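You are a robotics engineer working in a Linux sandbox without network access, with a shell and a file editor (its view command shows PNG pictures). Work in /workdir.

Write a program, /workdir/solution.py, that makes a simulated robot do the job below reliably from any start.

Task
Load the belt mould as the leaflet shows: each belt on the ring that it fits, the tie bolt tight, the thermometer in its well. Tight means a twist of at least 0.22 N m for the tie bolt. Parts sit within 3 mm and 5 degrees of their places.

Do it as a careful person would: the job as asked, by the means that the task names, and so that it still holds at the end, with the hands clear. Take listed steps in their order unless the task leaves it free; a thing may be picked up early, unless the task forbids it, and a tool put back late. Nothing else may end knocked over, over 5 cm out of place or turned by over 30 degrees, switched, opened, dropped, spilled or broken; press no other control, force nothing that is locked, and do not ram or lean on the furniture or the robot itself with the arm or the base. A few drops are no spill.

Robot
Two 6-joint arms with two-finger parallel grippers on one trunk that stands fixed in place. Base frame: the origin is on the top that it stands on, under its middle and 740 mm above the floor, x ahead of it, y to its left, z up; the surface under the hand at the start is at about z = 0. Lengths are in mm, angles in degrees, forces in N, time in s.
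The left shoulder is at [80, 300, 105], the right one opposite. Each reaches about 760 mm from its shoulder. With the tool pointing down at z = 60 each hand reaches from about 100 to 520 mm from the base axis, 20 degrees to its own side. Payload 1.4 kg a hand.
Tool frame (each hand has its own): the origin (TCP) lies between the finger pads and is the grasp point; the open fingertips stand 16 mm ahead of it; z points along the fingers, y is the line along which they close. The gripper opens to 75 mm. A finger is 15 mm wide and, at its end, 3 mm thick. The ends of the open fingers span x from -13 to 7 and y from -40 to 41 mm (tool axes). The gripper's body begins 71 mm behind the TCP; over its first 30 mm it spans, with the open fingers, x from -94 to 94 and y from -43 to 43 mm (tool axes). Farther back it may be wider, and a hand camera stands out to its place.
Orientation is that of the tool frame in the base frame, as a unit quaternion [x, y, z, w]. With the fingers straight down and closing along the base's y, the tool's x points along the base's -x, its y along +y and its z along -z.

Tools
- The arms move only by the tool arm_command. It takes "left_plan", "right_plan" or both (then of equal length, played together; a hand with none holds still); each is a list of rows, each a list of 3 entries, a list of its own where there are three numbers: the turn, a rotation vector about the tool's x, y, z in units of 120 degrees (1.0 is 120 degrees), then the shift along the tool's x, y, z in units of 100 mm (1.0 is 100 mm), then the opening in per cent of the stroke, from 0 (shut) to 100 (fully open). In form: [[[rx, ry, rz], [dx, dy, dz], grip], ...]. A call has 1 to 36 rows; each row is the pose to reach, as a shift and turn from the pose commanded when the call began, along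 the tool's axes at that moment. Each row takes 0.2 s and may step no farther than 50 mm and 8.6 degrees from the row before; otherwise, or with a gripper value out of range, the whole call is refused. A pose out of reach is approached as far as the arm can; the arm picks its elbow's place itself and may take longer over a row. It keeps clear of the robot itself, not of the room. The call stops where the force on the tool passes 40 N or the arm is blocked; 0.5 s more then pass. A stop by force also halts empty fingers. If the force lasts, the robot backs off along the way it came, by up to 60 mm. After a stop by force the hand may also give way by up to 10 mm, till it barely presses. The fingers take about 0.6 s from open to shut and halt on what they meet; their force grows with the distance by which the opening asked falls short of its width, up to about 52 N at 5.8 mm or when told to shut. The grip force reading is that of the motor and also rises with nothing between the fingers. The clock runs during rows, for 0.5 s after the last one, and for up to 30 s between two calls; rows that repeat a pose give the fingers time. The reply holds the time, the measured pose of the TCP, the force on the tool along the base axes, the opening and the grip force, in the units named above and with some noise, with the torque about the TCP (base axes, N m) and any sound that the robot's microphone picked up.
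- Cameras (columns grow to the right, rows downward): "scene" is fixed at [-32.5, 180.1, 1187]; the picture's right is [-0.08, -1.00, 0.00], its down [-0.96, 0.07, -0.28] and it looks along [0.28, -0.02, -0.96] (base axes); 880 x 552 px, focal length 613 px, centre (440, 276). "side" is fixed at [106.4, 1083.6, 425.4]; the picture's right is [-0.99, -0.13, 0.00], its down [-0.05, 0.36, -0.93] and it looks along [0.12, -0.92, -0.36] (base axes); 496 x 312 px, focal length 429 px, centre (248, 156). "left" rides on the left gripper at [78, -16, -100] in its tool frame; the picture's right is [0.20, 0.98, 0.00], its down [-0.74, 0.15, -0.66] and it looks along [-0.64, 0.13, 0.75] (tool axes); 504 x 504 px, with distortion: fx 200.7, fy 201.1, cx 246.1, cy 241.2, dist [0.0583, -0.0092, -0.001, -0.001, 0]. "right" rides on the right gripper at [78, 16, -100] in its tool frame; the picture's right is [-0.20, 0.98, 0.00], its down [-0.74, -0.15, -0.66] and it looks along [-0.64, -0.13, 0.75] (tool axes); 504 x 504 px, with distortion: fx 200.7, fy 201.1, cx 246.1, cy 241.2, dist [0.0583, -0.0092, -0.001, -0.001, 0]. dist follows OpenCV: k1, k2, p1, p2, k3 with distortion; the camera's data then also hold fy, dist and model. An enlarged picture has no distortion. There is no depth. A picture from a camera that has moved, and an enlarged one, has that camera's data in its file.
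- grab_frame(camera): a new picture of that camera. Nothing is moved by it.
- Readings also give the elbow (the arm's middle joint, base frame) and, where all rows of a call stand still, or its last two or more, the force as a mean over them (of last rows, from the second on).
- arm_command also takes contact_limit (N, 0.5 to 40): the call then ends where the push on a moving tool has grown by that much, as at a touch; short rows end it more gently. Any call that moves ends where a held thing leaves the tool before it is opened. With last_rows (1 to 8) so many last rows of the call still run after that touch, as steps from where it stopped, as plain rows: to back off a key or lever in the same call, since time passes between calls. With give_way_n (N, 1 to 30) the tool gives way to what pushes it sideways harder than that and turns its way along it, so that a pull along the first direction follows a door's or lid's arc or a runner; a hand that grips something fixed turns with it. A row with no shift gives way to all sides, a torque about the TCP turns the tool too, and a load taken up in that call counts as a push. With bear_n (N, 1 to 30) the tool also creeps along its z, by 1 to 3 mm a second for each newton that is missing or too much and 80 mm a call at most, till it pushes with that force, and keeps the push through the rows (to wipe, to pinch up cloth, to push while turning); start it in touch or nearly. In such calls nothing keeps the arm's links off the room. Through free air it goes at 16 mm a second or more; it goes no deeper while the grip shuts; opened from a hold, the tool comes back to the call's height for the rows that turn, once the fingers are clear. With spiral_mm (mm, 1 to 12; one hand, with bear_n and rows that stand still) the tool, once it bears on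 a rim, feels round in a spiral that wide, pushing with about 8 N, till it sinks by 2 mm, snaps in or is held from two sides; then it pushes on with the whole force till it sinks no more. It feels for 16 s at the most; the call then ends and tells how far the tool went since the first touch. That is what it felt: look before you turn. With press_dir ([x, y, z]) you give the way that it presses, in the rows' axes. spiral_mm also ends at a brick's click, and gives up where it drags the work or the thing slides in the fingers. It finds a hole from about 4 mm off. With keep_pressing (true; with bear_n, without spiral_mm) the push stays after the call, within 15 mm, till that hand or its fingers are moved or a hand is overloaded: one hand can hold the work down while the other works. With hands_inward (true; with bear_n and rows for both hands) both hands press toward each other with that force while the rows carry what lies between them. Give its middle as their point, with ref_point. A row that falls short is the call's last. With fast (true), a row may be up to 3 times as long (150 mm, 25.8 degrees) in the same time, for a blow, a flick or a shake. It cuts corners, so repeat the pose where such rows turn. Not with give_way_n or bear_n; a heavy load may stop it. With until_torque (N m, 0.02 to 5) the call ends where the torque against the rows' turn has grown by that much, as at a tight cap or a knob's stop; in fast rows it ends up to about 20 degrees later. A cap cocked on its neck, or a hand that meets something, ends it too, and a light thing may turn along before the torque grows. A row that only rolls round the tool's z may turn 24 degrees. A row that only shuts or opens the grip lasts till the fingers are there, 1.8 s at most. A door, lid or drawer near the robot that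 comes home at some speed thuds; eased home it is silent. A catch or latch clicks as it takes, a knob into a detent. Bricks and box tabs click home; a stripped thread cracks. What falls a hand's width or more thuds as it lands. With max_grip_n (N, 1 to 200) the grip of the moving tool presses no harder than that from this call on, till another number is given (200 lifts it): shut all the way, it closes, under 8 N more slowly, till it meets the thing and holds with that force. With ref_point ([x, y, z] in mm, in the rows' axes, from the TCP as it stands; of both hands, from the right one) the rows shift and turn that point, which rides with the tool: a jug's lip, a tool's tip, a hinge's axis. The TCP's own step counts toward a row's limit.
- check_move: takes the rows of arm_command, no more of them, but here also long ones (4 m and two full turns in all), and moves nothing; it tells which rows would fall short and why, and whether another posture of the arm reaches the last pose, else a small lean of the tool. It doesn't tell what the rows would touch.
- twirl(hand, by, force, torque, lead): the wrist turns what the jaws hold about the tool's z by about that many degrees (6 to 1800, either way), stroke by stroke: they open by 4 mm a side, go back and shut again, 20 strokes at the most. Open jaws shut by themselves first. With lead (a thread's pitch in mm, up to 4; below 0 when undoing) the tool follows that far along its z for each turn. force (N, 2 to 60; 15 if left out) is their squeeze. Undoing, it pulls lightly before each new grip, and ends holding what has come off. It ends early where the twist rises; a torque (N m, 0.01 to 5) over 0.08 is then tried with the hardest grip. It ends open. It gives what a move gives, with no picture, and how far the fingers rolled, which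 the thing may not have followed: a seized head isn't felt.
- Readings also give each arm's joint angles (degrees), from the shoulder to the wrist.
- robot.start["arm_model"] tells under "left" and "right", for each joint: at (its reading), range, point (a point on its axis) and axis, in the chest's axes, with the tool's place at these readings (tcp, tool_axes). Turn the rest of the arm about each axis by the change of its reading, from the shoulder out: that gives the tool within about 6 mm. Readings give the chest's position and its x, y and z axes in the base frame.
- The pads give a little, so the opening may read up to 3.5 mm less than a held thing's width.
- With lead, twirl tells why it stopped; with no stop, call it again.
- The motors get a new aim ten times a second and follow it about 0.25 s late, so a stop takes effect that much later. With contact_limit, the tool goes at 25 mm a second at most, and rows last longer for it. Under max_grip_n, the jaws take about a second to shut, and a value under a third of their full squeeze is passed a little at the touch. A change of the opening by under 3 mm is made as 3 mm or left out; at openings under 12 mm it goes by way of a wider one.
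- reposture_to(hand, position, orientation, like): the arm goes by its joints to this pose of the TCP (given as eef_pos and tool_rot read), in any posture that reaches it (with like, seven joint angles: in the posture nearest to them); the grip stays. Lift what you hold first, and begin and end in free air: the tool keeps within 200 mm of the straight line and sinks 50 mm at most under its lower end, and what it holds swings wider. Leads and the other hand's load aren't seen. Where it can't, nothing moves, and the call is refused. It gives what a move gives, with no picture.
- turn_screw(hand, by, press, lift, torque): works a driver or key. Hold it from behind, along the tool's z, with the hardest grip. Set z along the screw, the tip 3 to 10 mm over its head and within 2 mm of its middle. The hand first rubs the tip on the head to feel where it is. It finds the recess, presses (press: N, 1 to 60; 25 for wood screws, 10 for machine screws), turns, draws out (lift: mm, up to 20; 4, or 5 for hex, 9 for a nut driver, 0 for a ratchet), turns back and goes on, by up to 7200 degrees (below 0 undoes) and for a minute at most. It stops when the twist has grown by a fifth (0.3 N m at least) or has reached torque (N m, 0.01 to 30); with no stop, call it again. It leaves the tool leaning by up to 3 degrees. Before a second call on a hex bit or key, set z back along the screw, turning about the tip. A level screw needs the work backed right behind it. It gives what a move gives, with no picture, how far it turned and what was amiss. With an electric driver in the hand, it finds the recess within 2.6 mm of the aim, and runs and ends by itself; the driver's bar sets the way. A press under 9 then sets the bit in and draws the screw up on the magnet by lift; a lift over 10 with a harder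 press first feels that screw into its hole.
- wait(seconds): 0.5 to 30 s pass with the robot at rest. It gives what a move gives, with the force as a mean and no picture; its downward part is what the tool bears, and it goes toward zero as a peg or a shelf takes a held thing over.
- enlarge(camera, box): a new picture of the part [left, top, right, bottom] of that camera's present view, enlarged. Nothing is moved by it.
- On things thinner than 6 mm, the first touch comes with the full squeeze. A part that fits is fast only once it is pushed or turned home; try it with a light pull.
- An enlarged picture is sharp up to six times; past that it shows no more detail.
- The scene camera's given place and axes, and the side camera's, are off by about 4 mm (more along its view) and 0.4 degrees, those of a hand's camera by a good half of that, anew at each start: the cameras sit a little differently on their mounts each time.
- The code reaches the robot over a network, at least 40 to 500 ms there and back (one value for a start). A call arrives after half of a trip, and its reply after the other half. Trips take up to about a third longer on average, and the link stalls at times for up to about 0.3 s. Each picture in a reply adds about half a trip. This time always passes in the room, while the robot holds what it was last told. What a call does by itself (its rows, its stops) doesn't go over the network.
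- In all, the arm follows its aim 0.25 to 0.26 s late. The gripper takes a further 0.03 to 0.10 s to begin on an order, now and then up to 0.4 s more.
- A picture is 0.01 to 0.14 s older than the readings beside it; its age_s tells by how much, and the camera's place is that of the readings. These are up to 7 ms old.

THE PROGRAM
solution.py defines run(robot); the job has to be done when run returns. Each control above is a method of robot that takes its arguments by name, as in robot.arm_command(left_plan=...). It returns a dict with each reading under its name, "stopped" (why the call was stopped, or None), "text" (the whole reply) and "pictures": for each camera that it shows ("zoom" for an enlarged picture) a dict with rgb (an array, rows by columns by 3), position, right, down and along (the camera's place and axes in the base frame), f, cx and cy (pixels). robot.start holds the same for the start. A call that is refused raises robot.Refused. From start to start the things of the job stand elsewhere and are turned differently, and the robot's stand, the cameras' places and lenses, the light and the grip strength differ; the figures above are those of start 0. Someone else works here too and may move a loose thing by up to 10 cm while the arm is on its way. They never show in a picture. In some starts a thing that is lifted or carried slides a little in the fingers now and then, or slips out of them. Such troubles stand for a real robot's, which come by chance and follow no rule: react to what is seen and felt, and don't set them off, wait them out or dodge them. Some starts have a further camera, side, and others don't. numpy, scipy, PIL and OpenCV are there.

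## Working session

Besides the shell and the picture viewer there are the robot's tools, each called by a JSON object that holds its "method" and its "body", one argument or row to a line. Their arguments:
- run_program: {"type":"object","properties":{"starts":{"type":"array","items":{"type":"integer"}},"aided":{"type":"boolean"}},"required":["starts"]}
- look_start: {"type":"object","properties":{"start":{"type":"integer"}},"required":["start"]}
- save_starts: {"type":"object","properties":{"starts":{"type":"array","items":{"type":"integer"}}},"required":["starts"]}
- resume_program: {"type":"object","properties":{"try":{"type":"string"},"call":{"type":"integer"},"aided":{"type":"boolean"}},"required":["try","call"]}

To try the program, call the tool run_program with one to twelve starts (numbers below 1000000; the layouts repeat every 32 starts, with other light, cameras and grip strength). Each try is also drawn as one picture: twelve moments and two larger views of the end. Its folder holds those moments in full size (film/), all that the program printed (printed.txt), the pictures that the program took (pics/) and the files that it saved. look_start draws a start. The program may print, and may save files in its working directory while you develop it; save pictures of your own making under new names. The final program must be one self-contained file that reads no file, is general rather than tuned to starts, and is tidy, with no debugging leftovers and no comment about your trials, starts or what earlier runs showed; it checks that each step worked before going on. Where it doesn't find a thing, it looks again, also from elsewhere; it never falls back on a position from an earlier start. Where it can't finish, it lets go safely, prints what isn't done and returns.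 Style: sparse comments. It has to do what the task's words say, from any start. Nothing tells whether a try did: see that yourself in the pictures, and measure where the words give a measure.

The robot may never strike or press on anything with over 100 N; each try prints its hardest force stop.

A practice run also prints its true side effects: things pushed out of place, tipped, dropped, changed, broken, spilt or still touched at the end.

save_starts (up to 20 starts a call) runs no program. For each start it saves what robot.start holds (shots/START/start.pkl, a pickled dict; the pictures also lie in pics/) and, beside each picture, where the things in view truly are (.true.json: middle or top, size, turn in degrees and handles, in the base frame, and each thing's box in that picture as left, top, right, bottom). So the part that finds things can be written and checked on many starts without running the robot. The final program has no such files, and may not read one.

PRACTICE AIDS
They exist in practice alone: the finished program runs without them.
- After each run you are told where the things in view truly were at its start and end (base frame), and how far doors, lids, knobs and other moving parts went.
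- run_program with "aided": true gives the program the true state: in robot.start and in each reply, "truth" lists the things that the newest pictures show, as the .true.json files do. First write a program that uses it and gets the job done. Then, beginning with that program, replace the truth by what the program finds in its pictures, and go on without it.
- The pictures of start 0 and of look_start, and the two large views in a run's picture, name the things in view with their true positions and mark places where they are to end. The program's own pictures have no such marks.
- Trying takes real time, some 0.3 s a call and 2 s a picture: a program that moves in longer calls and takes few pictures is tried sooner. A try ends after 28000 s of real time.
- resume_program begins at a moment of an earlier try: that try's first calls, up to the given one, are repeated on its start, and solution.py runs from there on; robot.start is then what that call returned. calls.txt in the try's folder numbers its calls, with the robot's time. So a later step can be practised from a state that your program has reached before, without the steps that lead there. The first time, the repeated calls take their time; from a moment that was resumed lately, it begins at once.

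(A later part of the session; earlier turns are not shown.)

```bash
cd /workdir && cat dev/p10*.py dev/p20*.py dev/p30*.py
```

```text
"""Loads the belt mould: rings with their belts, cover, collar, tie bolt, thermometer."""
from collections import Counter
from copy import copy

import cv2
import numpy as np
from scipy import fft
from scipy.sparse.csgraph import dijkstra
from scipy.spatial import ConvexHull
from scipy.spatial.distance import cdist
from scipy.spatial.transform import Rotation

UP = np.array([0.0, 0.0, 1.0])
inv = np.linalg.inv
norm = np.linalg.norm


# ---------------------------------------------------------------- geometry

def rx(a):
    c, s = np.cos(np.radians(a)), np.sin(np.radians(a))
    return np.array([[1, 0, 0], [0, c, -s], [0, s, c]])


def ry(a):
    c, s = np.cos(np.radians(a)), np.sin(np.radians(a))
    return np.array([[c, 0, s], [0, 1, 0], [-s, 0, c]])


def rz(a):
    c, s = np.cos(np.radians(a)), np.sin(np.radians(a))
    return np.array([[c, -s, 0], [s, c, 0], [0, 0, 1]])


def rot(vector):
    return Rotation.from_rotvec(vector, degrees=True).as_matrix()


def rotvec(R):
    return Rotation.from_matrix(R).as_rotvec(degrees=True)


def pose(R=np.eye(3), p=(0, 0, 0)):
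    T = np.eye(4)
    T[:3, :3], T[:3, 3] = R, p
    return T


def shift(x=0.0, y=0.0, z=0.0):
    return pose(p=(x, y, z))


def apply(T, points):
    return np.asarray(points) @ T[:3, :3].T + T[:3, 3]


def about(R, point):
    return pose(R, point - R @ point)


def unit(v):
    v = np.asarray(v, float)
    return v / np.maximum(norm(v, axis=-1, keepdims=True), 1e-12)


def angle(a, b):
    return np.degrees(np.arccos(np.clip(unit(a) @ unit(b), -1, 1)))


def bearing(v):
    return np.degrees(np.arctan2(v[1], v[0]))


def wrap(a):
    return (a + 180) % 360 - 180


def swing(a, b):
    """The least rotation that takes direction a to direction b."""
    axis = np.cross(a, b)
    if norm(axis) < 1e-9:
        axis = np.cross(a, [0.6, 0.8, 0.01])
    return rot(unit(axis) * angle(a, b))


def blend(A, B, t):
    R = A[:3, :3] @ rot(rotvec(A[:3, :3].T @ B[:3, :3]) * t)
    return pose(R, A[:3, 3] + (B[:3, 3] - A[:3, 3]) * t)


def gap(A, B):
    return norm(A[:3, 3] - B[:3, 3]), norm(rotvec(A[:3, :3].T @ B[:3, :3]))



# ---------------------------------------------------------------- shapes
# Each shape gives its edges, what it hides from an eye, and its distance from points.
# An edge point is (place, tangent, radius); a slender shaft gives its middle line and its radius.

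def columns(*values):
    return np.stack(np.broadcast_arrays(*values), -1)


class Lathe:
    """A solid of revolution about z, from its outline of (radius, height)."""

    def __init__(self, outline, faint=()):
        self.outline = np.array(outline, float)
        self.faint = faint
        self.radius, self.top = self.outline.max(0)
        self.foot = self.outline[:, 1].min()
        self.centre = np.array([0, 0, (self.top + self.foot) / 2])
        self.bound = np.hypot(self.radius, (self.top - self.foot) / 2)
        size = ((self.top - self.foot) * 10 + 5, self.radius * 10 + 5)
        section = np.zeros(np.int32(size), np.uint8)
        cv2.fillPoly(section, [np.int32(np.round((self.outline - [0, self.foot]) * 10 + [0, 2]))], 1)
        self.section = cv2.erode(section, np.ones((3, 3), np.uint8)) > 0

    def inside(self, p):
        r = np.clip(np.hypot(p[..., 0], p[..., 1]) * 10 + 0.5, 0, self.section.shape[1] - 1)
        z = np.clip((p[..., 2] - self.foot) * 10 + 2.5, 0, self.section.shape[0] - 1)
        return self.section[z.astype(int), r.astype(int)]

    def hides(self, points, eye):
        ray = unit(eye - points)
        along = ((self.centre - points) * ray).sum(1)
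        half = self.bound ** 2 - norm(points + along[:, None] * ray - self.centre, axis=1) ** 2
        half = np.sqrt(np.maximum(half, 0))
        near, far = np.maximum(along - half, 0.3), np.minimum(along + half, norm(eye - points, axis=1))
        hidden = np.zeros(len(points), bool)
        i = np.flatnonzero(far > near)
        t = near[i, None] + (far - near)[i, None] * np.linspace(0, 1, 48) ** 1.7
        hidden[i] = self.inside(points[i, None] + t[..., None] * ray[i, None]).any(1)
        return hidden

    def edges(self, eye, step):
        found = []
        facing, away = np.arctan2(eye[1], eye[0]), np.hypot(eye[0], eye[1])
        for i, (r, z) in enumerate(self.outline):
            if r > 0 and i not in self.faint:
                a = facing + np.linspace(0, 2 * np.pi, max(12, int(2 * np.pi * r / step)), endpoint=False)
                found.append(columns(r * np.cos(a), r * np.sin(a), z, -np.sin(a), np.cos(a), 0, 0))
            r2, z2 = self.outline[(i + 1) % len(self.outline)]
            if r == r2 and z2 - z > 2 and 0 < r < away:
                slender = z2 - z > 15 * r
                h = np.linspace(z, z2, max(2, int((z2 - z) / step * (1 + slender))) + 2)[1:-1]
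                for a in [facing] if slender else facing + np.arccos(r / away) * np.array([1, -1]):
                    lift = slender * r * (eye[2] - h) / away
                    found.append(columns(r * np.cos(a), r * np.sin(a), h + lift, 0, 0, 1, r * slender))
        return np.vstack(found)

    def distance(self, p):
        side = np.roll(self.outline, -1, 0) - self.outline
        d = np.stack([np.hypot(p[:, 0], p[:, 1]), p[:, 2]], -1)[:, None] - self.outline
        t = np.clip((d * side).sum(-1) / (side ** 2).sum(-1), 0, 1)
        return norm(d - t[..., None] * side, axis=-1).min(1) * np.where(self.inside(p), -1, 1)


class Hull:
    """A convex solid; its edges are those of the given chains of corners."""

    def __init__(self, corners, chains=()):
        corners = np.array(corners, float)
        self.planes = np.unique(ConvexHull(corners).equations.round(5), axis=0)
        self.lines = [(corners[i], corners[j]) for chain in chains for i, j in zip(chain, chain[1:])]
        self.centre = (corners.min(0) + corners.max(0)) / 2
        self.bound = norm(corners - self.centre, axis=1).max()

    def hides(self, points, eye):
        depth = points @ self.planes[:, :3].T + self.planes[:, 3] + 0.15
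        rate = (eye - points) @ self.planes[:, :3].T + 1e-9
        enter = np.where(rate < 0, -depth / rate, 0).max(1, initial=0)
        leave = np.where(rate > 0, -depth / rate, 1).min(1, initial=1)
        return leave > enter

    def edges(self, eye, step):
        found = []
        for a, b in self.lines:
            t = np.linspace(0.06, 0.94, max(3, int(norm(b - a) / step / 1.5)))
            found.append(columns(*(a + np.outer(t, b - a)).T, *unit(b - a), 0))
        return np.vstack(found)

    def distance(self, p):
        return (p @ self.planes[:, :3].T + self.planes[:, 3]).max(1)


def block(length, width, height, bevel):
    """A box that stands on z = 0, with a bevel round its top."""
    levels = [(bevel, height), (0, height - bevel), (0, min(bevel, 1.0))]
    corners = [(i * (length / 2 - inset), j * (width / 2 - inset), z)
               for inset, z in levels for i, j in ((1, 1), (-1, 1), (-1, -1), (1, -1))]
    return Hull(corners, [(k, k + 1, k + 2, k + 3, k) for k in (0, 4, 8)])


class Body:
    """Shapes fixed to one another."""

    def __init__(self, *members):
        members = [m if isinstance(m, tuple) else (m, np.eye(4)) for m in members]
        self.members = [(shape, T, inv(T)) for shape, T in members]
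        centres = np.array([apply(T, shape.centre) for shape, T in members])
        bounds = np.array([shape.bound for shape, _ in members])
        self.centre = centres[bounds.argmax()]
        self.bound = (norm(centres - self.centre, axis=1) + bounds).max()

    def hides(self, points, eye):
        return np.any([shape.hides(apply(back, points), apply(back, eye)) for shape, _, back in self.members], 0)

    def edges(self, eye, step):
        found = [(shape.edges(apply(back, eye), step), T) for shape, T, back in self.members]
        return np.vstack([np.c_[apply(T, e[:, :3]), e[:, 3:6] @ T[:3, :3].T, e[:, 6]] for e, T in found])

    def distance(self, p):
        return np.min([shape.distance(apply(back, p)) for shape, _, back in self.members], 0)


class Balls:
    """A cluster of balls, as it stands for an arm."""

    def __init__(self, centres, radii):
        self.centres, self.radii = centres, radii
        self.centre = centres.mean(0)
        self.bound = (norm(centres - self.centre, axis=1) + radii).max()

    def hides(self, points, eye):
        far = norm(points - eye, axis=1, keepdims=True)
        along = np.clip((points - eye) / far @ (self.centres - eye).T, 0, far)
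        return (norm(self.centres - eye, axis=1) ** 2 - along ** 2 < self.radii ** 2).any(1)

    def distance(self, p):
        return (cdist(p, self.centres) - self.radii).min(1)


def post(radius, foot, top):
    return Lathe([(0, foot), (radius, foot), (radius, top), (0, top)])


def spigot(z):
    return [(9, z), (9, z + 3.2), (7.4, z + 5), (6.25, z + 5), (4.75, z + 3)]


def ring(size):
    r = size / 2
    return Lathe([(4.75, 0), (r, 0.5), (r, 8), (r - 4, 8), (r - 4, 18.75), (r - 5.57, 21)] + spigot(21),
                 faint=(0, 3, 6))


def belt(size):
    return Lathe([(size / 2 - 3.3, 0), (size / 2, 0), (size / 2, 12), (size / 2 - 3.3, 12)])


def well(radius, foot, top, hole):
    return Lathe([(radius, foot), (radius, top - 1), (radius - 1, top), (hole + 2, top), (hole, top - 3),
                  (hole, foot)], faint=(5,))


WELL_AT = np.array([68.0, 0.0, 48.0])
COVER = Lathe([(4.75, 0), (19, 0.3), (19, 12.9), (18, 14)] + spigot(14), faint=(0, 4))
COLLAR = Lathe([(4.75, 0), (14, 0.4), (14, 16), (6.75, 16), (4.75, 14)], faint=(0,))
BASE = Body(block(180, 120, 18, 2), Lathe([(4.75, 18)] + spigot(18), faint=(0,)),
            (well(10, 18, 48, 2.5), shift(WELL_AT[0])))
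HOLDER = Body(block(130, 60, 12, 1.5), (well(10, 12, 90, 4.75), shift(-35)), (well(10, 12, 42, 2.5), shift(36)))
LEAFLET = Hull([(x, y, z) for y, z in ((-96, 0), (53, 265), (96, 0)) for x in (-210, 210)], [(0, 1, 3, 2, 0)])
ROLL = post(80, 0, 40)
BOARD = Hull([(x, y, z) for x in (-900, 900) for y in (105, 300) for z in (0, 150)])
BOXES = Hull([(x, y, z) for x in (-750, -400) for y in (-75, 110) for z in (0, 105)])
PEDESTAL = Lathe([(0, 0), (50, 0), (50, 45), (0, 45)])
MAST = Lathe([(0, 0), (58, 0), (58, 45), (38, 70), (38, 600), (0, 600)])
# The bolt and the thermometer have their origin at the tip and their z towards the head.
BOLT = Lathe([(0, 0), (2.8, 0), (4, 2.5), (4, 144), (10, 144), (11, 145), (11, 154), (18.7, 154), (18.7, 168.3),
              (14.5, 168.3), (14.5, 170), (0, 170)], faint=(1, 2, 3, 4, 6, 9))
THERMOMETER = Lathe([(0, 0), (1.9, 3), (1.9, 50.5), (5.5, 50.5), (5.5, 55.5), (17.5, 55.5), (19, 57), (19, 68),
                     (0, 68)], faint=(1, 2, 4))
FINGER = Hull([(-33.4, 0.7, -18.8), (-6.5, -0.4, 12.1), (5, 0.2, 14.5), (5.9, 2.6, 13.8), (6.2, 7.3, -13.5),
               (6.5, 0, -13), (6.5, 0, -45), (-55, 0, -45), (-6, 2.6, 12), (-55, 12, -45), (6.3, 12, -30)],
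              [(0, 1, 2, 3, 4)])
FINGER_ROOT = Hull([(6.2, 7.3, -13.5), (6.5, 24.5, -55), (6.5, 0, -13.5), (6.5, 0, -71), (6.5, 27, -66),
                    (-33, 0, -19), (-78, 0, -71), (-78, 26, -66), (-33, 7, -19)], [(0, 1)])
PALM = Hull([(x, y, z) for x in (-94, -12) for y in (-52, 52) for z in (-60, -200)])


def fingers(opening):
    mirror = pose(np.diag([1.0, -1.0, 1.0]))
    return Body(*[(shape, M @ shift(0, opening / 2))
                  for shape in (FINGER, FINGER_ROOT) for M in (np.eye(4), mirror)])

# ---------------------------------------------------------------- pictures

def sample(image, px):
    flat = px.reshape(-1, 2).astype(np.float32)
    padded = np.resize(flat, (-(-len(flat) // 1024), 1024, 2))
    values = cv2.remap(image, padded, None, cv2.INTER_LINEAR)
    return values.reshape(-1, *image.shape[2:])[:len(flat)].reshape(*px.shape[:-1], *image.shape[2:])


def lab_of(rgb):
    return cv2.cvtColor(rgb.astype(np.float32) / 255, cv2.COLOR_RGB2Lab)


def contrasts(rgb, steel):
    """Smooth channels to seek edges in; with steel, those that set grey and black off against colour."""
    light, a, b = cv2.split(lab_of(rgb))
    if steel:
        red, green, blue = [np.log(c + np.float32(25)) for c in cv2.split(rgb)]
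        light, a, b = np.minimum(light, 38), 45 * (red - blue), 25 * (red - green)
    else:
        a, b = 0.7 * a, 0.7 * b
    return [cv2.GaussianBlur(c, (0, 0), sigma) for c, sigma in ((light, 0.9), (a, 1.1), (b, 1.1))]


def gradients(channels):
    return [cv2.merge([cv2.Scharr(c, -1, *way, scale=1 / 32) for c in channels]) for way in ((1, 0), (0, 1))]


class Edges:
    """The edges of a colour picture; ridges holds their direction as a doubled angle."""

    def __init__(self, rgb, steel=False):
        self.gx, self.gy = gx, gy = gradients(contrasts(rgb, steel))
        a = sum(gx[..., i] ** 2 - gy[..., i] ** 2 for i in range(3))
        b = sum(2 * gx[..., i] * gy[..., i] for i in range(3))
        power = cv2.magnitude(a, b) + 1e-9
        strength = np.sqrt(power)
        self.floor = float(np.clip(2.5 * np.median(strength[::3, ::3]), 0.45, 1.3))
        dx, dy = cv2.polarToCart(None, cv2.phase(a, b) / 2)
        x, y = np.meshgrid(*[np.arange(n, dtype=np.float32) for n in rgb.shape[1::-1]], sparse=True)
        ahead = cv2.remap(strength, x + dx, y + dy, cv2.INTER_LINEAR)
        behind = cv2.remap(strength, x - dx, y - dy, cv2.INTER_LINEAR)
        weight = np.clip(strength / self.floor - 1, 0, 1) * (strength >= ahead) * (strength > behind)
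        self.ridges = np.dstack([weight * a / power, weight * b / power])
        self.blurred = {}

    def oriented(self, sigma):
        if sigma not in self.blurred:
            self.blurred[sigma] = cv2.GaussianBlur(self.ridges, (0, 0), sigma) * np.float32(2.5 * sigma)
        return self.blurred[sigma]

    def edge_offsets(self, px, normals, reach):
        """How far along each normal the nearest clear edge lies (nan where there is none)."""
        steps = np.arange(-np.ceil(reach) - 1, np.ceil(reach) + 1.1, 0.5)
        at = px[:, None] + steps[:, None] * normals[:, None]
        gx, gy = sample(self.gx, at), sample(self.gy, at)
        nx, ny = normals[:, 0, None, None], normals[:, 1, None, None]
        across, lengthwise = norm(gx * nx + gy * ny, axis=2), norm(gy * nx - gx * ny, axis=2)
        left, mid, right = across[:, :-4], across[:, 2:-2], across[:, 4:]
        peak = (mid >= across[:, 1:-3]) & (mid > across[:, 3:-1]) & (mid > self.floor)
        peak &= lengthwise[:, 2:-2] < 0.6 * mid
        merit = peak * np.minimum(mid / self.floor, 4) ** 0.5 * np.exp(-(steps[2:-2] / reach) ** 2 * 2)
        best = np.arange(len(px)), merit.argmax(1)
        bend = np.minimum(left[best] - 2 * mid[best] + right[best], -1e-6)
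        fine = np.clip(0.5 * (left[best] - right[best]) / bend, -0.5, 0.5)
        return np.where(merit[best] > 0, steps[2:-2][best[1]] + fine, np.nan)

    def bar_offsets(self, px, normals, radii, reach):
        """How far along each normal the middle of a bar lies, whose sides may seem to be drawn in."""
        steps = np.arange(-reach - 0.5, reach + 0.6, 0.25)
        halves = np.outer(radii, [0.55, 0.7, 0.85, 1.0]) + 0.4
        at = px[:, None, None] + (steps[:, None] + np.multiply.outer([-1, 1], halves[:, None]))[..., None] * normals[:, None, None]
        nx, ny = normals.T[..., None, None, None]
        before, after = sample(self.gx, at) * nx + sample(self.gy, at) * ny
        strength = np.sqrt(np.maximum(-(before * after).sum(-1), 0)).mean(-1)
        best = strength.argmax(1)
        clear = (strength.max(1) > 0.5 * self.floor) & (0 < best) & (best < len(steps) - 1)
        return np.where(clear, steps[best], np.nan)


class View:
    """A picture with its camera's pose T, and the shapes known to stand in the way."""

    def __init__(self, picture, camera=None):
        self.rgb, self.camera = picture['rgb'], camera
        self.size = np.array(self.rgb.shape[1::-1])
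        axes = np.array([picture['right'], picture['down'], picture['along']]).T
        self.T = pose(rot(rotvec(axes)), picture['position'])
        self.f = np.array([picture['f'], picture.get('fy', picture['f'])])
        self.c = np.array([picture['cx'], picture['cy']]) - 0.5
        self.dist = picture.get('dist')
        self.screens, self.traced, self.edges = [], {}, None

    def part(self, point, radius, steel=False):
        """The part of the view round a point, with its edges."""
        centre, half = self.project(point), radius * self.scale(point) * 1.2 + 12
        low = np.int32(np.clip((centre - half) // 48 * 48, 0, self.size - 48))
        high = np.int32(np.clip((centre + half) // 48 * 48 + 48, low + 48, self.size))
        part, key = copy(self), (*low, *high, steel)
        part.rgb, part.c, part.size = self.rgb[low[1]:high[1], low[0]:high[0]], self.c - low, high - low
        if key not in self.traced:
            if sum(edges.gx.size for edges in self.traced.values()) > 2e6:
                self.traced.clear()
            self.traced[key] = Edges(part.rgb, steel)
        part.edges = self.traced[key]
        return part

    def halved(self):
        half = copy(self)
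        half.size, half.f, half.c, half.traced = self.size // 2, self.f / 2, self.c / 2 - 0.25, {}
        half.rgb = cv2.resize(self.rgb[:2 * half.size[1], :2 * half.size[0]], tuple(half.size), interpolation=cv2.INTER_AREA)
        return half

    def colours(self, px):
        return lab_of(sample(self.rgb, px)[None])[0]

    @property
    def eye(self):
        return self.T[:3, 3]

    def project(self, points):
        p = (points - self.eye) @ self.T[:3, :3]
        xy = p[..., :2] / np.maximum(p[..., 2:], 1.0)
        if self.dist is not None:
            k1, k2, p1, p2, k3 = self.dist
            xy = np.clip(xy, -2, 2)
            x, y, r2 = xy[..., 0], xy[..., 1], np.minimum((xy ** 2).sum(-1), 4.0)
            k = 1 + r2 * (k1 + r2 * (k2 + r2 * k3))
            xy = np.stack([x * k + 2 * p1 * x * y + p2 * (r2 + 2 * x * x),
                           y * k + 2 * p2 * x * y + p1 * (r2 + 2 * y * y)], -1)
        return xy * self.f + self.c

    def rays(self, px):
        xy = (np.asarray(px, float) - self.c) / self.f
        if self.dist is not None:
            flat = cv2.undistortPoints(xy.reshape(-1, 1, 2), np.eye(3), np.array(self.dist, float))
            xy = flat.reshape(xy.shape)
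        return np.concatenate([xy, np.ones_like(xy[..., :1])], -1) @ self.T[:3, :3].T

    def ground(self, px, z=0.0):
        ray = self.rays(px)
        return self.eye + ray * ((z - self.eye[2]) / ray[..., 2:])

    def scale(self, points):
        """Pixels per mm."""
        return self.f[0] / np.maximum((points - self.eye) @ self.T[:3, 2], 20.0)

    def shows(self, points, screens=()):
        px = self.project(points)
        seen = ((px > 3) & (px < self.size - 4)).all(-1) & ((points - self.eye) @ self.T[:3, 2] > 10)
        rays = unit(points - self.eye)
        for screen, S in self.screens + list(screens):
            towards = apply(S, screen.centre) - self.eye
            behind = np.flatnonzero(seen & (towards @ towards - (rays @ towards) ** 2 < screen.bound ** 2))
            for k in range(0, len(behind), 4000):
                i = behind[k:k + 4000]
                seen[i] = ~screen.hides(apply(inv(S), points[i]), apply(inv(S), self.eye))
        return seen


class Contour:
    """The visible edges of a shape at pose T in one view, as points in the base frame."""

    def __init__(self, view, shape, T, spacing=5.0, most=700):
        self.view = view
        eye = apply(inv(T), view.eye)
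        edges = shape.edges(eye, max(spacing / view.scale(apply(T, shape.centre)), 0.6))
        edges = edges[np.linspace(0, len(edges) - 1, min(len(edges), 2 * most)).astype(int)]
        edges = edges[~shape.hides(edges[:, :3], eye)]
        shown = view.shows(apply(T, edges[:, :3]))
        self.share = shown.sum() / max(len(edges), 1)
        self.points = apply(T, edges[shown, :3])
        self.px, self.radii = view.project(self.points), edges[shown, 6] * view.scale(self.points)
        along = unit(view.project(self.points + 0.1 * edges[shown, 3:6] @ T[:3, :3].T) - self.px)
        self.normals = np.c_[-along[:, 1], along[:, 0]]
        self.double = np.c_[self.normals[:, 0] ** 2 - self.normals[:, 1] ** 2,
                            2 * self.normals[:, 0] * self.normals[:, 1]].astype(np.float32)
        self.sides = self.normals * (0.8 * self.radii * np.resize([1, 1, -1, -1], len(self.px)))[:, None]

    def scores(self, px, sigma, every=1):
        """How well the picture's edges match, for many placings px of these points."""
        match = (sample(self.view.edges.oriented(sigma), px + self.sides[::every]) * self.double[::every]).sum(-1)
        return np.clip(match, -0.3, 1.0).mean(-1)

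    def offsets(self, reach):
        offsets = self.view.edges.edge_offsets(self.px, self.normals, reach)
        bar = self.radii > 0
        if bar.any():
            offsets[bar] = self.view.edges.bar_offsets(self.px[bar], self.normals[bar], self.radii[bar], reach)
        return offsets

    def support(self):
        reach = np.clip(0.3 * self.view.scale(self.points[0]), 1.3, 2.2)
        return float(np.mean(np.abs(self.offsets(reach + 1)) < reach))


def freedom(shifts, turns=(0, 0, 0), axes=np.eye(3)):
    """Rows of likely motions (mm, degrees) along and about the given axes."""
    rows = [np.r_[axes[:, i] * s, 0, 0, 0] for i, s in enumerate(shifts) if s]
    rows += [np.r_[0, 0, 0, axes[:, i] * s] for i, s in enumerate(turns) if s]
    return np.array(rows)


def moved(points, motions, pivot):
    R = Rotation.from_rotvec(motions[:, 3:], degrees=True).as_matrix()
    return (points - pivot) @ R.transpose(0, 2, 1) + pivot + motions[:, None, :3]


def displaced(T, motion, pivot):
    return shift(*motion[:3]) @ about(rot(motion[3:]), pivot) @ T


class Fit:
    """A shape's pose found from the edges in a view, as amounts x of the free motions."""

    def __init__(self, view, shape, T, free, steel=False, search=True):
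        self.shape, self.free, self.pivot = shape, free, apply(T, shape.centre)
        self.view = view.part(self.pivot, shape.bound + 2 * norm(free[:, :3], axis=0).max(), steel)
        self.start = self.T = T
        self.support = self.share = best = 0.0
        for seed in self.search() if search else [np.zeros(len(free))]:
            x, contour, firmness = self.refine(seed)
            if contour and contour.support() * contour.share ** 0.3 > best:
                self.T, self.x, self.firmness = self.at(x), x, firmness
                self.support, self.share = contour.support(), contour.share
                self.count = self.support * len(contour.px)
                best = self.support * self.share ** 0.3

    def at(self, x):
        return displaced(self.start, x @ self.free, self.pivot)

    def contour(self, x, **options):
        contour = Contour(self.view, self.shape, self.at(x), **options)
        return contour if len(contour.px) >= 8 else None

    def placed(self, contour, x, xs, every=1):
        rest = apply(self.start @ inv(self.at(x)), contour.points[::every])
        return self.view.project(moved(rest, xs @ self.free, self.pivot))

    def slopes(self, contour, x):
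        px = self.placed(contour, x, x + np.vstack([0 * x, 0.01 * np.eye(len(x))]))
        return ((px[1:] - px[0]) * contour.normals).sum(-1).T * 100

    def search(self):
        """Particles over the free motions, on ever sharper edges; gives a few distinct poses."""
        n = len(self.free)
        x = np.zeros(n)
        contour = self.contour(x, most=200)
        if not contour:
            return []
        slopes = self.slopes(contour, x)
        stiffness = slopes.T @ slopes / len(slopes)
        widest = np.sqrt(np.linalg.eigvalsh(stiffness)[-1])
        blurs = [s for s in (12.0, 8.0, 5.0, 3.0) if s < widest / 2.5] + [2.0, 1.3]
        random = np.random.default_rng(0)
        xs = random.normal(size=(800 * len(blurs), n))
        xs[0] = 0
        for level, blur in enumerate(blurs):
            jitter = np.linalg.cholesky(inv(stiffness / blur ** 2 + 4 * np.eye(n)))
            if level:
                x = xs[0]
                contour = self.contour(x, most=200)
                if not contour:
                    return []
            for _ in range(3):
                every = 3 if len(xs) > 1000 else 1
                merit = contour.scores(self.placed(contour, x, xs, every), blur, every) - 0.006 * (xs ** 2).sum(1)
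                elite = self.distinct(xs[np.argsort(-merit)[:300]], stiffness, 0.8 * blur, 20)
                children = np.repeat(elite, 20, 0)
                xs = np.vstack([elite, children + random.normal(size=children.shape) @ jitter.T * 0.7])
        return self.distinct(elite, stiffness, 2.0, 3)

    @staticmethod
    def distinct(xs, stiffness, apart, most):
        kept = []
        while len(xs) and len(kept) < most:
            kept.append(xs[0])
            d = xs - xs[0]
            xs = xs[((d @ stiffness) * d).sum(1) > apart ** 2]
        return np.array(kept)

    def refine(self, x):
        for reach in (3.5, 2.5, 1.5):
            contour = self.contour(x)
            if not contour:
                return x, None, None
            offsets = contour.offsets(reach)
            J, offsets = self.slopes(contour, x)[~np.isnan(offsets)], offsets[~np.isnan(offsets)]
            step = 0 * x
            for _ in range(4):
                weight = 0.3 / (1 + ((offsets - J @ step) / (0.35 * reach)) ** 2) ** 2
                H = (J.T * weight) @ J
                step = np.linalg.solve(H + np.eye(len(x)), (J.T * weight) @ offsets - x)
            x = x + step
        return x, self.contour(x), H / (weight.sum() + 1e-9)


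def stitched(wide, tiles, zoom):
    """One large picture from enlarged parts of a wide one."""
    size = np.int32(np.array(wide['rgb'].shape[1::-1]) * zoom)
    whole = dict(wide, f=wide['f'] * zoom, cx=wide['cx'] * zoom, cy=wide['cy'] * zoom)
    whole['rgb'] = cv2.resize(wide['rgb'], tuple(size), interpolation=cv2.INTER_CUBIC)
    for tile in tiles:
        k = whole['f'] / tile['f']
        M = np.array([[k, 0, whole['cx'] - 0.5 - k * (tile['cx'] - 0.5)],
                      [0, k, whole['cy'] - 0.5 - k * (tile['cy'] - 0.5)]])
        inside = cv2.warpAffine(np.ones(tile['rgb'].shape[:2], np.uint8), M, tuple(size), flags=cv2.INTER_NEAREST)
        part = cv2.warpAffine(tile['rgb'], M, tuple(size), flags=cv2.INTER_CUBIC, borderMode=cv2.BORDER_REPLICATE)
        gain = np.divide(cv2.mean(whole['rgb'], inside)[:3], cv2.mean(part, inside)[:3])
        cv2.copyTo(cv2.transform(part, np.diag(gain)), inside, whole['rgb'])
    return whole
```

```bash
cd /workdir && cat dev/p35*.py dev/p40*.py dev/p50*.py
```

```text
# ---------------------------------------------------------------- finding things

SIZES = (60, 54, 48, 42, 36)
ROUND = {f'{kind} {size}': make(size) for size in SIZES for kind, make in (('ring', ring), ('belt', belt))}
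ROUND.update(cover=COVER, collar=COLLAR)
SHAPES = dict(ROUND, base=BASE, holder=HOLDER, bolt=BOLT, thermometer=THERMOMETER, leaflet=LEAFLET, roll=ROLL)
RODS = ('bolt', 'thermometer')
ON_DIAL = pose(rx(180), (0, 0, 68))
ON_TABLE = freedom((5, 5, 0))

# Where to look (radius, height) and the ranges of lightness, chroma and hue to be seen there.
PAINTS = {f'ring {size}': ((size / 4 + 2, 21), (45, 101), (0, 20), None) for size in SIZES}
PAINTS.update({'belt 60': ((28.4, 12), (20, 95), (22, 130), (120, 175)),
               'belt 54': ((25.4, 12), (20, 95), (18, 130), (220, 300)),
               'belt 48': ((22.4, 12), (50, 101), (0, 24), None),
               'belt 42': ((19.4, 12), (15, 85), (30, 130), (10, 52)),
               'belt 36': ((16.4, 12), (35, 95), (40, 130), (45, 80)),
               'cover': ((14, 14), (0, 62), (0, 20), None),
               'collar': ((10, 16), (35, 101), (32, 130), (65, 105)),
               'bolt': ((17, 162), (0, 45), (0, 22), None),
               'thermometer': ((12, 56), (25, 101), (0, 28), None),
               'base': ((40, 18), (10, 80), (0, 20), None),
               'holder': ((20, 12), (15, 90), (20, 130), (235, 310)),
               'roll': ((50, 40), (60, 101), (0, 20), None)})


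def colourful(lab):
    """True on the wooden top and other coloured things, false on paper, metal and the robot."""
    return (np.hypot(lab[..., 1], lab[..., 2]) > 18) & (lab[..., 0] > 22)


def painted(view, name, T):
    (radius, z), *ranges = PAINTS[name]
    a = np.linspace(0, 2 * np.pi, 24, endpoint=False)
    points = apply(T, np.c_[radius * np.cos(a), radius * np.sin(a), np.full(24, z)])
    lab = view.colours(view.project(points))[view.shows(points)]
    values = lab[:, 0], np.hypot(lab[:, 1], lab[:, 2]), np.degrees(np.arctan2(lab[:, 2], lab[:, 1])) % 360
    right = np.all([(span[0] <= v) & (v <= span[1]) for v, span in zip(values, ranges) if span], 0)
    return right.sum() > 0.4 * len(right)


def merit(name, fit):
    """How well a fit stands for the named thing: by its edges, its colour and the table round it."""
    view = fit.view
    contour = Contour(view, fit.shape, fit.T, most=150)
    if len(contour.px) < 8:
        return 0.0
    aside = contour.normals * (1.5 + 3 * view.scale(fit.T[:3, 3]) + contour.radii)[:, None]
    px = np.vstack([contour.px + aside, contour.px - aside])
    points = view.ground(px, -1.0)
    around = px[view.shows(points, [(fit.shape, fit.T)])]
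    table = colourful(view.colours(around)).mean() if len(around) else 0
    shaft = (np.abs(contour.offsets(3)) < 2)[contour.radii > 0]
    doubts = min(1, 0.45 + 0.65 * table), 1 if painted(view, name, fit.T) else 0.6, (shaft.sum() + 4) / (len(shaft) + 4)
    return fit.support * fit.share ** 0.3 * np.prod(doubts)


def circle(radius):
    outward = np.exp(2j * np.pi * np.arange(60) / 60)
    return radius * outward, outward


def strokes(*lines):
    """Points and outward normals (as complex numbers) of clockwise lines (x, y, x, y), mirrored in x."""
    parts = [np.linspace(a + 1j * b, c + 1j * d, int(np.hypot(c - a, d - b) / 2.5) + 2) for a, b, c, d in lines]
    points = np.concatenate(parts)
    outward = np.concatenate([1j * np.exp(1j * np.angle(np.gradient(p))) for p in parts])
    return np.r_[points, points.conj()], np.r_[outward, outward.conj()]


def rectangle(length, width):
    x, y = length / 2, width / 2
    return strokes((-x, 0, -x, y), (-x, y, x, y), (x, y, x, 0))


def lying(middle, height, incline):
    """The pose of a rod that lies along x, given a point of its axis and how its head is raised."""
    return shift(z=height) @ pose(ry(90 - incline)) @ shift(z=-middle)


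PLATES = {'base': rectangle(178, 118), 'holder': rectangle(129, 59)}
LYING = {'bolt': (strokes((-80, 3.2, 55, 3.2), (68, 8, 68, 18), (70, 19, 84, 19), (85, 18, 85, 0)), 4,
                  [lying(85, 12, 6), lying(85, 18, 9), lying(85, 17, 1)]),
         'thermometer': (strokes((-30, 1.9, 12, 1.9), (20, 6, 20, 18), (22, 19, 33, 19), (35, 18, 35, 0)), 10,
                         [lying(34, 12, 19), lying(34, 20, 0), lying(34, 16, 10)])}


def rod_freedom(T, reach=4.0, turn=6.0):
    along = unit(T[:3, 2] * [1, 1, 0])
    return freedom((reach, reach, 3), (0, turn, turn), np.c_[along, np.cross(UP, along), UP])


class Search:
    """Seeks things in a view by their outlines, with the view laid out flat on the table."""

    def __init__(self, view, low=(-150, -800), high=(860, 800)):
        self.view, self.low = view, np.array(low, float)
        x, y = np.meshgrid(np.arange(low[0], high[0], 4.0), np.arange(low[1], high[1], 4.0))
        points = np.stack([x + 1.5, y + 1.5, np.full_like(x, 13)], -1)
        px = cv2.resize(view.project(points).astype(np.float32), None, fx=4, fy=4)
        flat = cv2.remap(view.rgb, px, None, cv2.INTER_LINEAR, borderMode=cv2.BORDER_REPLICATE)
        seen = view.shows(points.reshape(-1, 3)).reshape(x.shape).astype(np.float32)
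        table = cv2.GaussianBlur(colourful(lab_of(flat)).astype(np.float32), (0, 0), 0.8)
        self.levels = {}
        for level, cell, blur in (('fine', 2, 1.6), ('coarse', 4, 4.0), ('steel', 2, 2.0)):
            mask = cv2.resize(seen, None, fx=4 / cell, fy=4 / cell)
            field = Edges(flat, level == 'steel').oriented(blur)[::cell, ::cell] @ np.complex64([1, 1j])
            layers = np.array([field / np.maximum(np.abs(field), 1), table[::cell, ::cell] - 0.5]) * mask
            self.levels[level] = cell, fft.fft2(layers, [fft.next_fast_len(n + 100 // cell) for n in mask.shape])
        radii = np.arange(12.5, 31, 1.5)
        self.circles = [(T, radii[i]) for T, i in self.matches([circle(r) for r in radii], [0], 'fine', 50, 12)]

    def matches(self, outlines, yaws, level, most, apart, grey=False):
        """The best places (pose, number of the outline) of any of the outlines."""
        cell, spectra = self.levels[level]
        best, which = np.zeros(spectra.shape[1:], np.float32), np.zeros(spectra.shape[1:], int)
        trials = [(i, yaw) for i in range(len(outlines)) for yaw in yaws]
        for k, (i, yaw) in enumerate(trials):
            points, outward = np.array(outlines[i]) * np.exp(1j * np.radians(yaw))
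            kernel = np.zeros(spectra.shape, np.complex64)
            for layer, offset, weight in ((0, 0, outward ** 2), (1, 3 * cell, 0.4), (1, -cell, -0.6 * grey)):
                at = (points + offset * outward) / cell
                np.add.at(kernel[layer], (np.rint(at.imag).astype(int), np.rint(at.real).astype(int)), weight)
            score = fft.ifft2((spectra * fft.fft2(kernel).conj()).sum(0)).real / len(points)
            which[score > best] = k
            best = np.maximum(best, score)
        found = []
        while len(found) < most and best.max() > 0.3:
            row, column = np.unravel_index(best.argmax(), best.shape)
            i, yaw = trials[which[row, column]]
            found.append((pose(rz(yaw), (*(self.low + [column * cell, row * cell]), 0)), i))
            cv2.circle(best, (int(column), int(row)), int(apart / cell), 0, -1)
        return found

    def glance(self, name, T, span):
        """A quick match of a thing near the pose T: its score and its pose."""
        shape = SHAPES[name]
        middle = apply(T, shape.centre)
        view = self.view.part(middle, max(shape.bound, 35) + span, name in RODS)
        contour = Contour(view, shape, T, most=80)
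        if contour.share < 0.4:
            return 0.0, T
        offsets = np.mgrid[-span:span + 1:1.25, -span:span + 1:1.25, 0:1].reshape(3, -1).T
        steps = view.project(middle + offsets) - view.project(middle)
        scores = contour.scores(contour.px + steps[:, None], max(1.3, round(view.scale(middle))))
        T = shift(*offsets[scores.argmax()]) @ T
        return scores.max() * (1 if painted(view, name, T) else 0.5), T

    def guesses(self, name):
        """Groups of rough poses of a thing: (poses, their freedom, how far off, how many to try)."""
        if name in ROUND or name == 'thermometer':
            rest = ON_DIAL if name == 'thermometer' else np.eye(4)
            yield [T @ rest for T, radius in self.circles if -7.5 < radius - SHAPES[name].radius < 4], ON_TABLE, 10, 3
        if name in PLATES:
            places = self.matches([PLATES[name]], range(0, 180, 5), 'coarse', 6, 25, grey=name == 'base')
            poses = [T @ pose(rz(yaw)) for T, _ in places for yaw in (-2, 0, 2, 178, 180, 182)]
            yield poses, freedom((4, 4, 0), (0, 0, 2.5)), 8, 6
        if name == 'roll':
            yield [T for T, _ in self.matches([circle(82)], [0], 'coarse', 4, 30)], ON_TABLE, 28, 2
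        if name in RODS:
            outline, step, rests = LYING[name]
            places = self.matches([outline], range(0, 360, step), 'steel', 20, 10, grey=True)
            yield [T @ pose(rz(yaw)) @ rest for T, _ in places for yaw in (0, 180) for rest in rests], None, 10, 5

    def candidates(self, name, allowed):
        """Poses that the named thing may have, as (merit, name, pose)."""
        for poses, free, span, count in self.guesses(name):
            glances = sorted((self.glance(name, T, span) for T in poses if allowed(name, T)), key=lambda g: -g[0])
            for T in [T for score, T in glances[:count] if score > 0.15]:
                moves = rod_freedom(T) if free is None else free
                fit = Fit(self.view, SHAPES[name], T, moves, name in RODS, search=name in RODS)
                yield merit(name, fit), name, fit.T


# ---------------------------------------------------------------- kinematics

SIDES = {'left': 1, 'right': -1}
LOWEST = np.array([-145.0, -85, 5, -85, -85, -114])
HIGHEST = np.array([145.0, 115, 172, 86, 85, 114])
LINKS = [((0, 0, 64), 2), ((20, 0, 41), 1), ((0, 0, 264), 1), ((245, 0, 60), 1), ((74, 0, 0), 2), ((0, 0, 0), 0)]
FLANGE = pose(ry(90), (166.27, 0, -44))


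def arm_foot(hand):
    return np.array([60.0, 300.0 * SIDES[hand], 0.0])


def link_frames(hand, q):
    """Frames of the six links and of the tool, for joint angles q of any leading shape."""
    a = np.radians(np.asarray(q, float) - [0, 0, 90, 0, 0, 0])
    frames = [shift(*arm_foot(hand))]
    for j, (offset, axis) in enumerate(LINKS):
        step = np.tile(shift(*offset), a.shape[:-1] + (1, 1))
        u, v = (axis + 1) % 3, (axis + 2) % 3
        step[..., u, u] = step[..., v, v] = np.cos(a[..., j])
        step[..., v, u] = np.sin(a[..., j])
        step[..., u, v] = -step[..., v, u]
        frames.append(frames[-1] @ step)
    return frames[1:] + [frames[-1] @ FLANGE]


def forward(hand, q):
    return link_frames(hand, q)[-1]


def inverse(hand, T):
    """Joint angles for tool poses T of any leading shape; nan where out of reach."""
    R = T[..., :3, :3]
    x, y, z = np.moveaxis(T[..., :3, 3] - R @ [44, 0, 166.27] - arm_foot(hand) - 105 * UP, -1, 0)
    turn = np.arctan2(y, x)
    radial = np.stack([np.cos(turn), np.sin(turn), 0 * turn], -1)
    across = np.stack([-np.sin(turn), np.cos(turn), 0 * turn], -1)
    sway = np.arcsin(np.clip((R[..., 2] * across).sum(-1), -1, 1))
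    pitch = np.arctan2(-R[..., 2, 2], (R[..., 2] * radial).sum(-1))
    roll = np.arctan2((R[..., 0] * across).sum(-1), (R[..., 1] * across).sum(-1))
    u, v = np.hypot(x, y) - 20 - 74 * np.cos(pitch), z + 74 * np.sin(pitch)
    fore = np.hypot(245, 60)
    cosine = (u * u + v * v - 264 ** 2 - fore ** 2) / (2 * 264 * fore)
    bend = np.arccos(np.where(np.abs(cosine) <= 1, cosine, np.nan))
    lean = np.arctan2(u, v) - np.arctan2(fore * np.sin(bend), 264 + fore * cosine)
    elbow = bend + np.arctan2(60, 245)
    return np.degrees(np.stack([turn, lean, elbow, pitch - lean - elbow + np.pi / 2, sway, roll], -1))


def slack(q):
    """Degrees left to the nearest joint limit."""
    return np.nan_to_num(np.minimum(q - LOWEST, HIGHEST - q).min(-1), nan=-99)


def downward(point, yaw, tilt=0.0):
    """A tool pose with the fingers down, leaning by tilt towards the bearing yaw."""
    return pose(rz(yaw) @ ry(180 - tilt), point)


def beads(a, b, count):
    return np.linspace(a, b, count)


ARM_BALLS = [
    (1, beads((0, 0, 0, 50), (0, 0, 264, 50), 7)),
    (2, beads((55, 0, 55, 40), (245, 0, 60, 42), 5)),
    (3, np.array([(50, 0, 0, 40), (74, 0, 45, 40)])),
    (5, beads((10, 0, 0, 38), (60, 0, 0, 33), 3))]
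FINGER_BALLS = np.vstack([
    beads((4, 1.5, 13, 2), (3, 3.5, -14, 4), 6), beads((-5, 1.5, 12, 2), (-30, 4, -17, 4), 7),
    beads((-1, 1.5, 13, 2), (-14, 4, -15, 4), 4),
    beads((-1, 6, -26, 8), (-6, 14, -58, 15), 3), beads((-36, 6, -28, 8), (-60, 14, -58, 15), 3),
    beads((-18, 6, -26, 8), (-33, 14, -58, 15), 3)])


def body_balls(hand):
    """Balls (x, y, z, radius) that cover the gripper's body and its camera, in the tool frame."""
    side = -16 * SIDES[hand]
    body = [(x, y, -86, 18) for x in (-76, -50, -22) for y in (-30, 0, 30)]
    return np.vstack([body, beads((86, side, -108, 21), (10, side / 2, -125, 14), 4)])


def hand_balls(hand, opening):
    finger = FINGER_BALLS + [0, opening / 2, 0, 0]
    return np.vstack([finger, finger * [1, -1, 1, 1], body_balls(hand)])


def load_balls(shape, T):
    """Balls that cover a turned part, held at the pose T."""
    balls = []
    for z in np.linspace(shape.foot + 3, shape.top - 3, int((shape.top - shape.foot) / 11) + 2):
        r = np.flatnonzero(shape.section[int(z * 10) - 25:int(z * 10) + 30].any(0)).max() / 10
        around = circle(r - 3)[0][::6] if r > 7 else np.zeros(1)
        balls.append(columns(around.real, around.imag, z, 3.5 if r > 7 else r + 1))
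    balls = np.vstack(balls)
    return np.c_[apply(T, balls[:, :3]), balls[:, 3]]


def arm_balls(hand, q, carried):
    """Centres and radii of the balls that cover the arm and what rides with its tool."""
    frames = link_frames(hand, q)
    groups = ARM_BALLS + [(6, carried)]
    centres = [balls[:, :3] @ np.swapaxes(frames[i][..., :3, :3], -1, -2) + frames[i][..., None, :3, 3]
               for i, balls in groups]
    return np.concatenate(centres, -2), np.concatenate([balls[:, 3] for _, balls in groups])


# ---------------------------------------------------------------- arms

class Trouble(Exception):
    """A step went wrong; it may be tried again."""


class Stopped(Trouble):
    """The robot has cut a move short."""


class Lost(Trouble):
    """The mould is not seen where it was."""


class Estimate:
    """A Kalman filter over named groups of numbers."""

    def __init__(self):
        self.x, self.P, self.slots = np.zeros(0), np.zeros((0, 0)), {}

    def __getitem__(self, key):
        return self.x[self.slots[key]]

    def reset(self, key, mean, sigma):
        if key not in self.slots:
            self.slots[key] = len(self.x) + np.arange(len(sigma))
            self.x, self.P = np.pad(self.x, (0, len(sigma))), np.pad(self.P, (0, len(sigma)))
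        i = self.slots[key]
        self.P[i] = self.P[:, i] = 0
        self.x[i], self.P[i, i] = mean, np.square(sigma)

    def fade(self, key, kept, sigma):
        """Lets a group drift back towards its unknown state."""
        i = self.slots[key]
        self.x[i] *= kept
        self.P[i] *= kept
        self.P[:, i] *= kept
        self.P[i, i] += (1 - kept ** 2) * np.square(sigma)

    def slopes(self, keys, function):
        value = function()
        H = np.zeros((len(value), len(self.x)))
        for i in np.concatenate([self.slots[key] for key in set(keys)]):
            if self.P[i, i] > 0:
                self.x[i] += 0.01
                H[:, i] = (function() - value) * 100
                self.x[i] -= 0.01
        return H

    def update(self, H, misfit, gate):
        """Takes in a misfit of unit noise and slopes H, unless it is too large to believe."""
        prior, weight = self.x.copy(), inv(H @ self.P @ H.T + np.eye(len(H)))
        if misfit() @ weight @ misfit() > gate ** 2:
            return False
        gain = self.P @ H.T @ weight
        for _ in range(2):
            self.x = prior + gain @ (H @ (self.x - prior) - misfit())
        self.P -= gain @ H @ self.P
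        self.P = (self.P + self.P.T) / 2
        return True


class Frame:
    """A pose that rides on a parent and is known but for the motions in free."""

    def __init__(self, estimate, key, anchor, free, parent=None, pivot=None):
        self.estimate, self.key, self.anchor, self.free, self.parent = estimate, key, anchor, free, parent
        self.pivot = anchor[:3, 3] if pivot is None else pivot
        self.keys = [key] + (parent.keys if parent else [])
        estimate.reset(key, 0, np.arange(6) < len(free))

    @property
    def local(self):
        return displaced(self.anchor, self.estimate[self.key][:len(self.free)] @ self.free, self.pivot)

    @property
    def pose(self):
        return self.parent.pose @ self.local if self.parent else self.local


def motion(values):
    return pose(rot(values[3:6]), values[:3])


WOBBLE = np.array([0.8, 0.8, 0.8, 0.25, 0.25, 0.25])
STROKE = 75.0
DROOP = np.array([0.05, 0.15, 0.15, 0.25, 0.15, 0.2])
STICKING = np.array([0.12, 0.22, 0.3, 0.2, 0.1, 0.12])
SHAKE = np.array([0.65, 1.0, -1.15, 0.7, 0.6, 0.6])


class Arm:
    """One arm. Its poses are true ones; those that the robot reads or is given are called told."""

    def __init__(self, robot, hand, estimate):
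        self.robot, self.hand, self.estimate = robot, hand, estimate
        self.foot = arm_foot(hand)
        # Shift and lean of the foot, zero of each joint, sag of shoulder, elbow and wrist.
        estimate.reset(hand, [4, 0, 0, 0, -0.8, 0, 0, 1, 0, 1, 0, 0, 0, 0, 0.8],
                       [6, 5, 3, 0.6, 1, 0.1, 1.5, 1.2, 1.2, 1.5, 2.5, 3.5, 0.5, 0.5, 0.6])
        self.keys = [hand, hand + ' wobble']
        estimate.reset(self.keys[1], 0, WOBBLE)
        self.read(robot.start)
        self.opening, self.load = STROKE, None
        self.lose_track()
        mount = inv(self.told) @ View(robot.start['pictures'][hand]).T
        self.camera = Frame(estimate, hand + ' camera', mount, freedom((3, 3, 3), (0.3, 0.3, 0.3)), self)

    def read(self, reply):
        side = SIDES[self.hand]
        angles = np.array(reply[f'{self.hand}_joint angles'])[[0, 1, 3, 4, 5, 6]]
        self.q = angles * [-side, 1, 1, 1, side, -side] - [0, 0, 0, 0, 90 * side, 0]
        self.told = pose(forward(self.hand, self.q)[:3, :3], reply[f'{self.hand}_eef_pos'])
        self.rounding = inv(forward(self.hand, self.q)) @ self.told
        self.width = reply[f'{self.hand}_gripper_width']
        self.reply = reply

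    def bent(self, q):
        """The true joint angles for told ones, and the true pose of the arm's stand."""
        errors = self.estimate[self.hand]
        levers = np.sin(np.radians(np.cumsum(q[..., 1:4], -1) - [0, 14, 0]))
        q = q + errors[6:12]
        q[..., 1:4] += errors[12:15] * levers
        return q, shift(*self.foot) @ motion(errors) @ shift(*-self.foot)

    @property
    def wobble(self):
        """The error that holds only near the present posture."""
        return motion(self.estimate[self.keys[1]])

    def at(self, q):
        true, stand = self.bent(q)
        return stand @ forward(self.hand, true) @ self.wobble

    @property
    def pose(self):
        return self.at(self.q) @ self.rounding

    def joints(self, T):
        """Told joint angles that bring the tool to the true pose T."""
        stand = self.bent(self.q)[1]
        true = q = inverse(self.hand, inv(stand) @ T @ inv(self.wobble))
        for _ in range(2):
            q = q + true - self.bent(q)[0]
        return q

    def balls(self, q, carried):
        true, stand = self.bent(q)
        centres, radii = arm_balls(self.hand, true, carried)
        return apply(stand, centres), radii

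    def lose_track(self):
        """Rows count from the pose last commanded, which is not read; it is learnt from where the arm settles."""
        self.sent, self.track = self.told, Estimate()
        free = freedom((8, 8, 8), (1.5, 1.5, 1.5))
        self.offset = Frame(self.track, 'offset', np.eye(4), free, pivot=self.told[:3, 3])
        self.track.reset('droop', 0, DROOP)

    def keep_track(self):
        def misfit():
            return (self.aim - self.q) / STICKING

        self.track.fade('droop', 0.97, DROOP * (3 if self.load == 'bolt' else 1))
        if not self.track.update(self.track.slopes(['offset', 'droop'], misfit), misfit, 9.0):
            self.lose_track()

    @property
    def command(self):
        return self.offset.pose @ self.sent

    @property
    def aim(self):
        """The joint angles at which the arm should come to rest."""
        q = inverse(self.hand, self.command) + self.track['droop']
        return self.q if np.isnan(q).any() else q

    def play(self, qs, opening=None, **options):
        """Runs one row for each set of joint angles; raises Trouble where the arm is stopped."""
        self.opening = self.opening if opening is None else float(np.clip(opening, 0, STROKE))
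        poses = [self.command]
        for T in forward(self.hand, np.array(qs) - self.track['droop']):
            count = int(max(np.divide(gap(poses[-1], T), (48, 8.4))) / (3 if options.get('fast') else 1)) + 1
            poses += [blend(poses[-1], T, (k + 1) / count) for k in range(count)]
        for part in np.array_split(np.array(poses[1:]), -(-len(poses[1:]) // 36)):
            rows = [[(rotvec(D[:3, :3]) / 120).tolist(), (D[:3, 3] / 100).tolist(), self.opening / STROKE * 100]
                    for D in inv(self.command) @ part]
            before = self.told
            self.read(self.robot.arm_command(**{f'{self.hand}_plan': rows}, **options))
            far, turn = gap(before, self.told)
            self.estimate.fade(self.keys[1], np.exp(-0.06 - far / 150 - turn / 30), WOBBLE)
            self.track.fade('droop', np.exp(-far / 300 - turn / 60), DROOP * (3 if self.load == 'bolt' else 1))
            self.sent = inv(self.offset.pose) @ part[-1]
            short = [key for key in self.reply if 'out of reach' in key]
            if self.reply['stopped'] or short:
                self.lose_track()
                raise Stopped(f'{self.hand} arm stopped: {self.reply["stopped"] or self.reply[short[0]]}')

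    def line(self, T, step, start=None):
        """Joint angles along a straight line of the tool to the pose T."""
        start = self.at(self.aim) if start is None else start
        far, turn = gap(start, T)
        count = int(np.ceil(max(far / step, turn / 5, 1)))
        qs = self.joints(np.array([blend(start, T, (k + 1) / count) for k in range(count)]))
        if slack(qs).min() < -1.5:
            raise Trouble(f'{self.hand} arm cannot reach')
        return list(qs)

    def settle(self, qs, opening=None, shake=1.6, shaking=0.0, free=True, **options):
        """Runs rows, then a fading shake that frees the joints from their friction."""
        sizes = np.r_[np.full(len(qs), shaking), np.linspace(shake, 0.25, 14), 0]
        qs = np.array(list(qs) + [qs[-1]] * 15)
        shake = (sizes * (-1) ** np.arange(len(qs))[::-1])[:, None] * SHAKE
        room = np.minimum(qs - LOWEST, HIGHEST - qs).min(0) + 1.5
        self.play(qs + np.clip(shake, -np.abs(room), np.abs(room)), opening, **options)
        if free:
            self.keep_track()

    def go(self, T, step=15, within=np.inf, point=(0, 0, 0), **options):
        """Moves in a straight line, and settles anew while a point of the tool rests too far off; gives how far."""
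        aim = T
        for _ in range(5):
            self.settle(self.line(aim, step), **options)
            miss = apply(T, point) - apply(self.pose, point)
            if not within < norm(miss) < 7:
                break
            aim = shift(*0.35 * miss) @ aim
        return norm(miss)

    def roll(self, angle, step, **options):
        """Turns the last joint alone to an angle, and rests there."""
        q = self.aim
        angles = np.linspace(q[5], angle, int(abs(angle - q[5]) / step) + 2)
        self.play([np.r_[q[:5], each] for each in [*angles[1:], angle, angle, angle]], **options)

    @property
    def twist(self):
        """The torque against a clockwise turn of the last joint, in N m."""
        force = self.reply.get(f'{self.hand}_mean force', self.reply[f'{self.hand}_force'])
        lever = -FLANGE[2, 3] / 1000 * self.told[:3, 0]
        return -self.told[:3, 2] @ (self.reply[f'{self.hand}_wrist_torque'] + np.cross(lever, force))

    def grip(self, opening, **options):
        self.play([self.aim] * 3, opening, **options)
```

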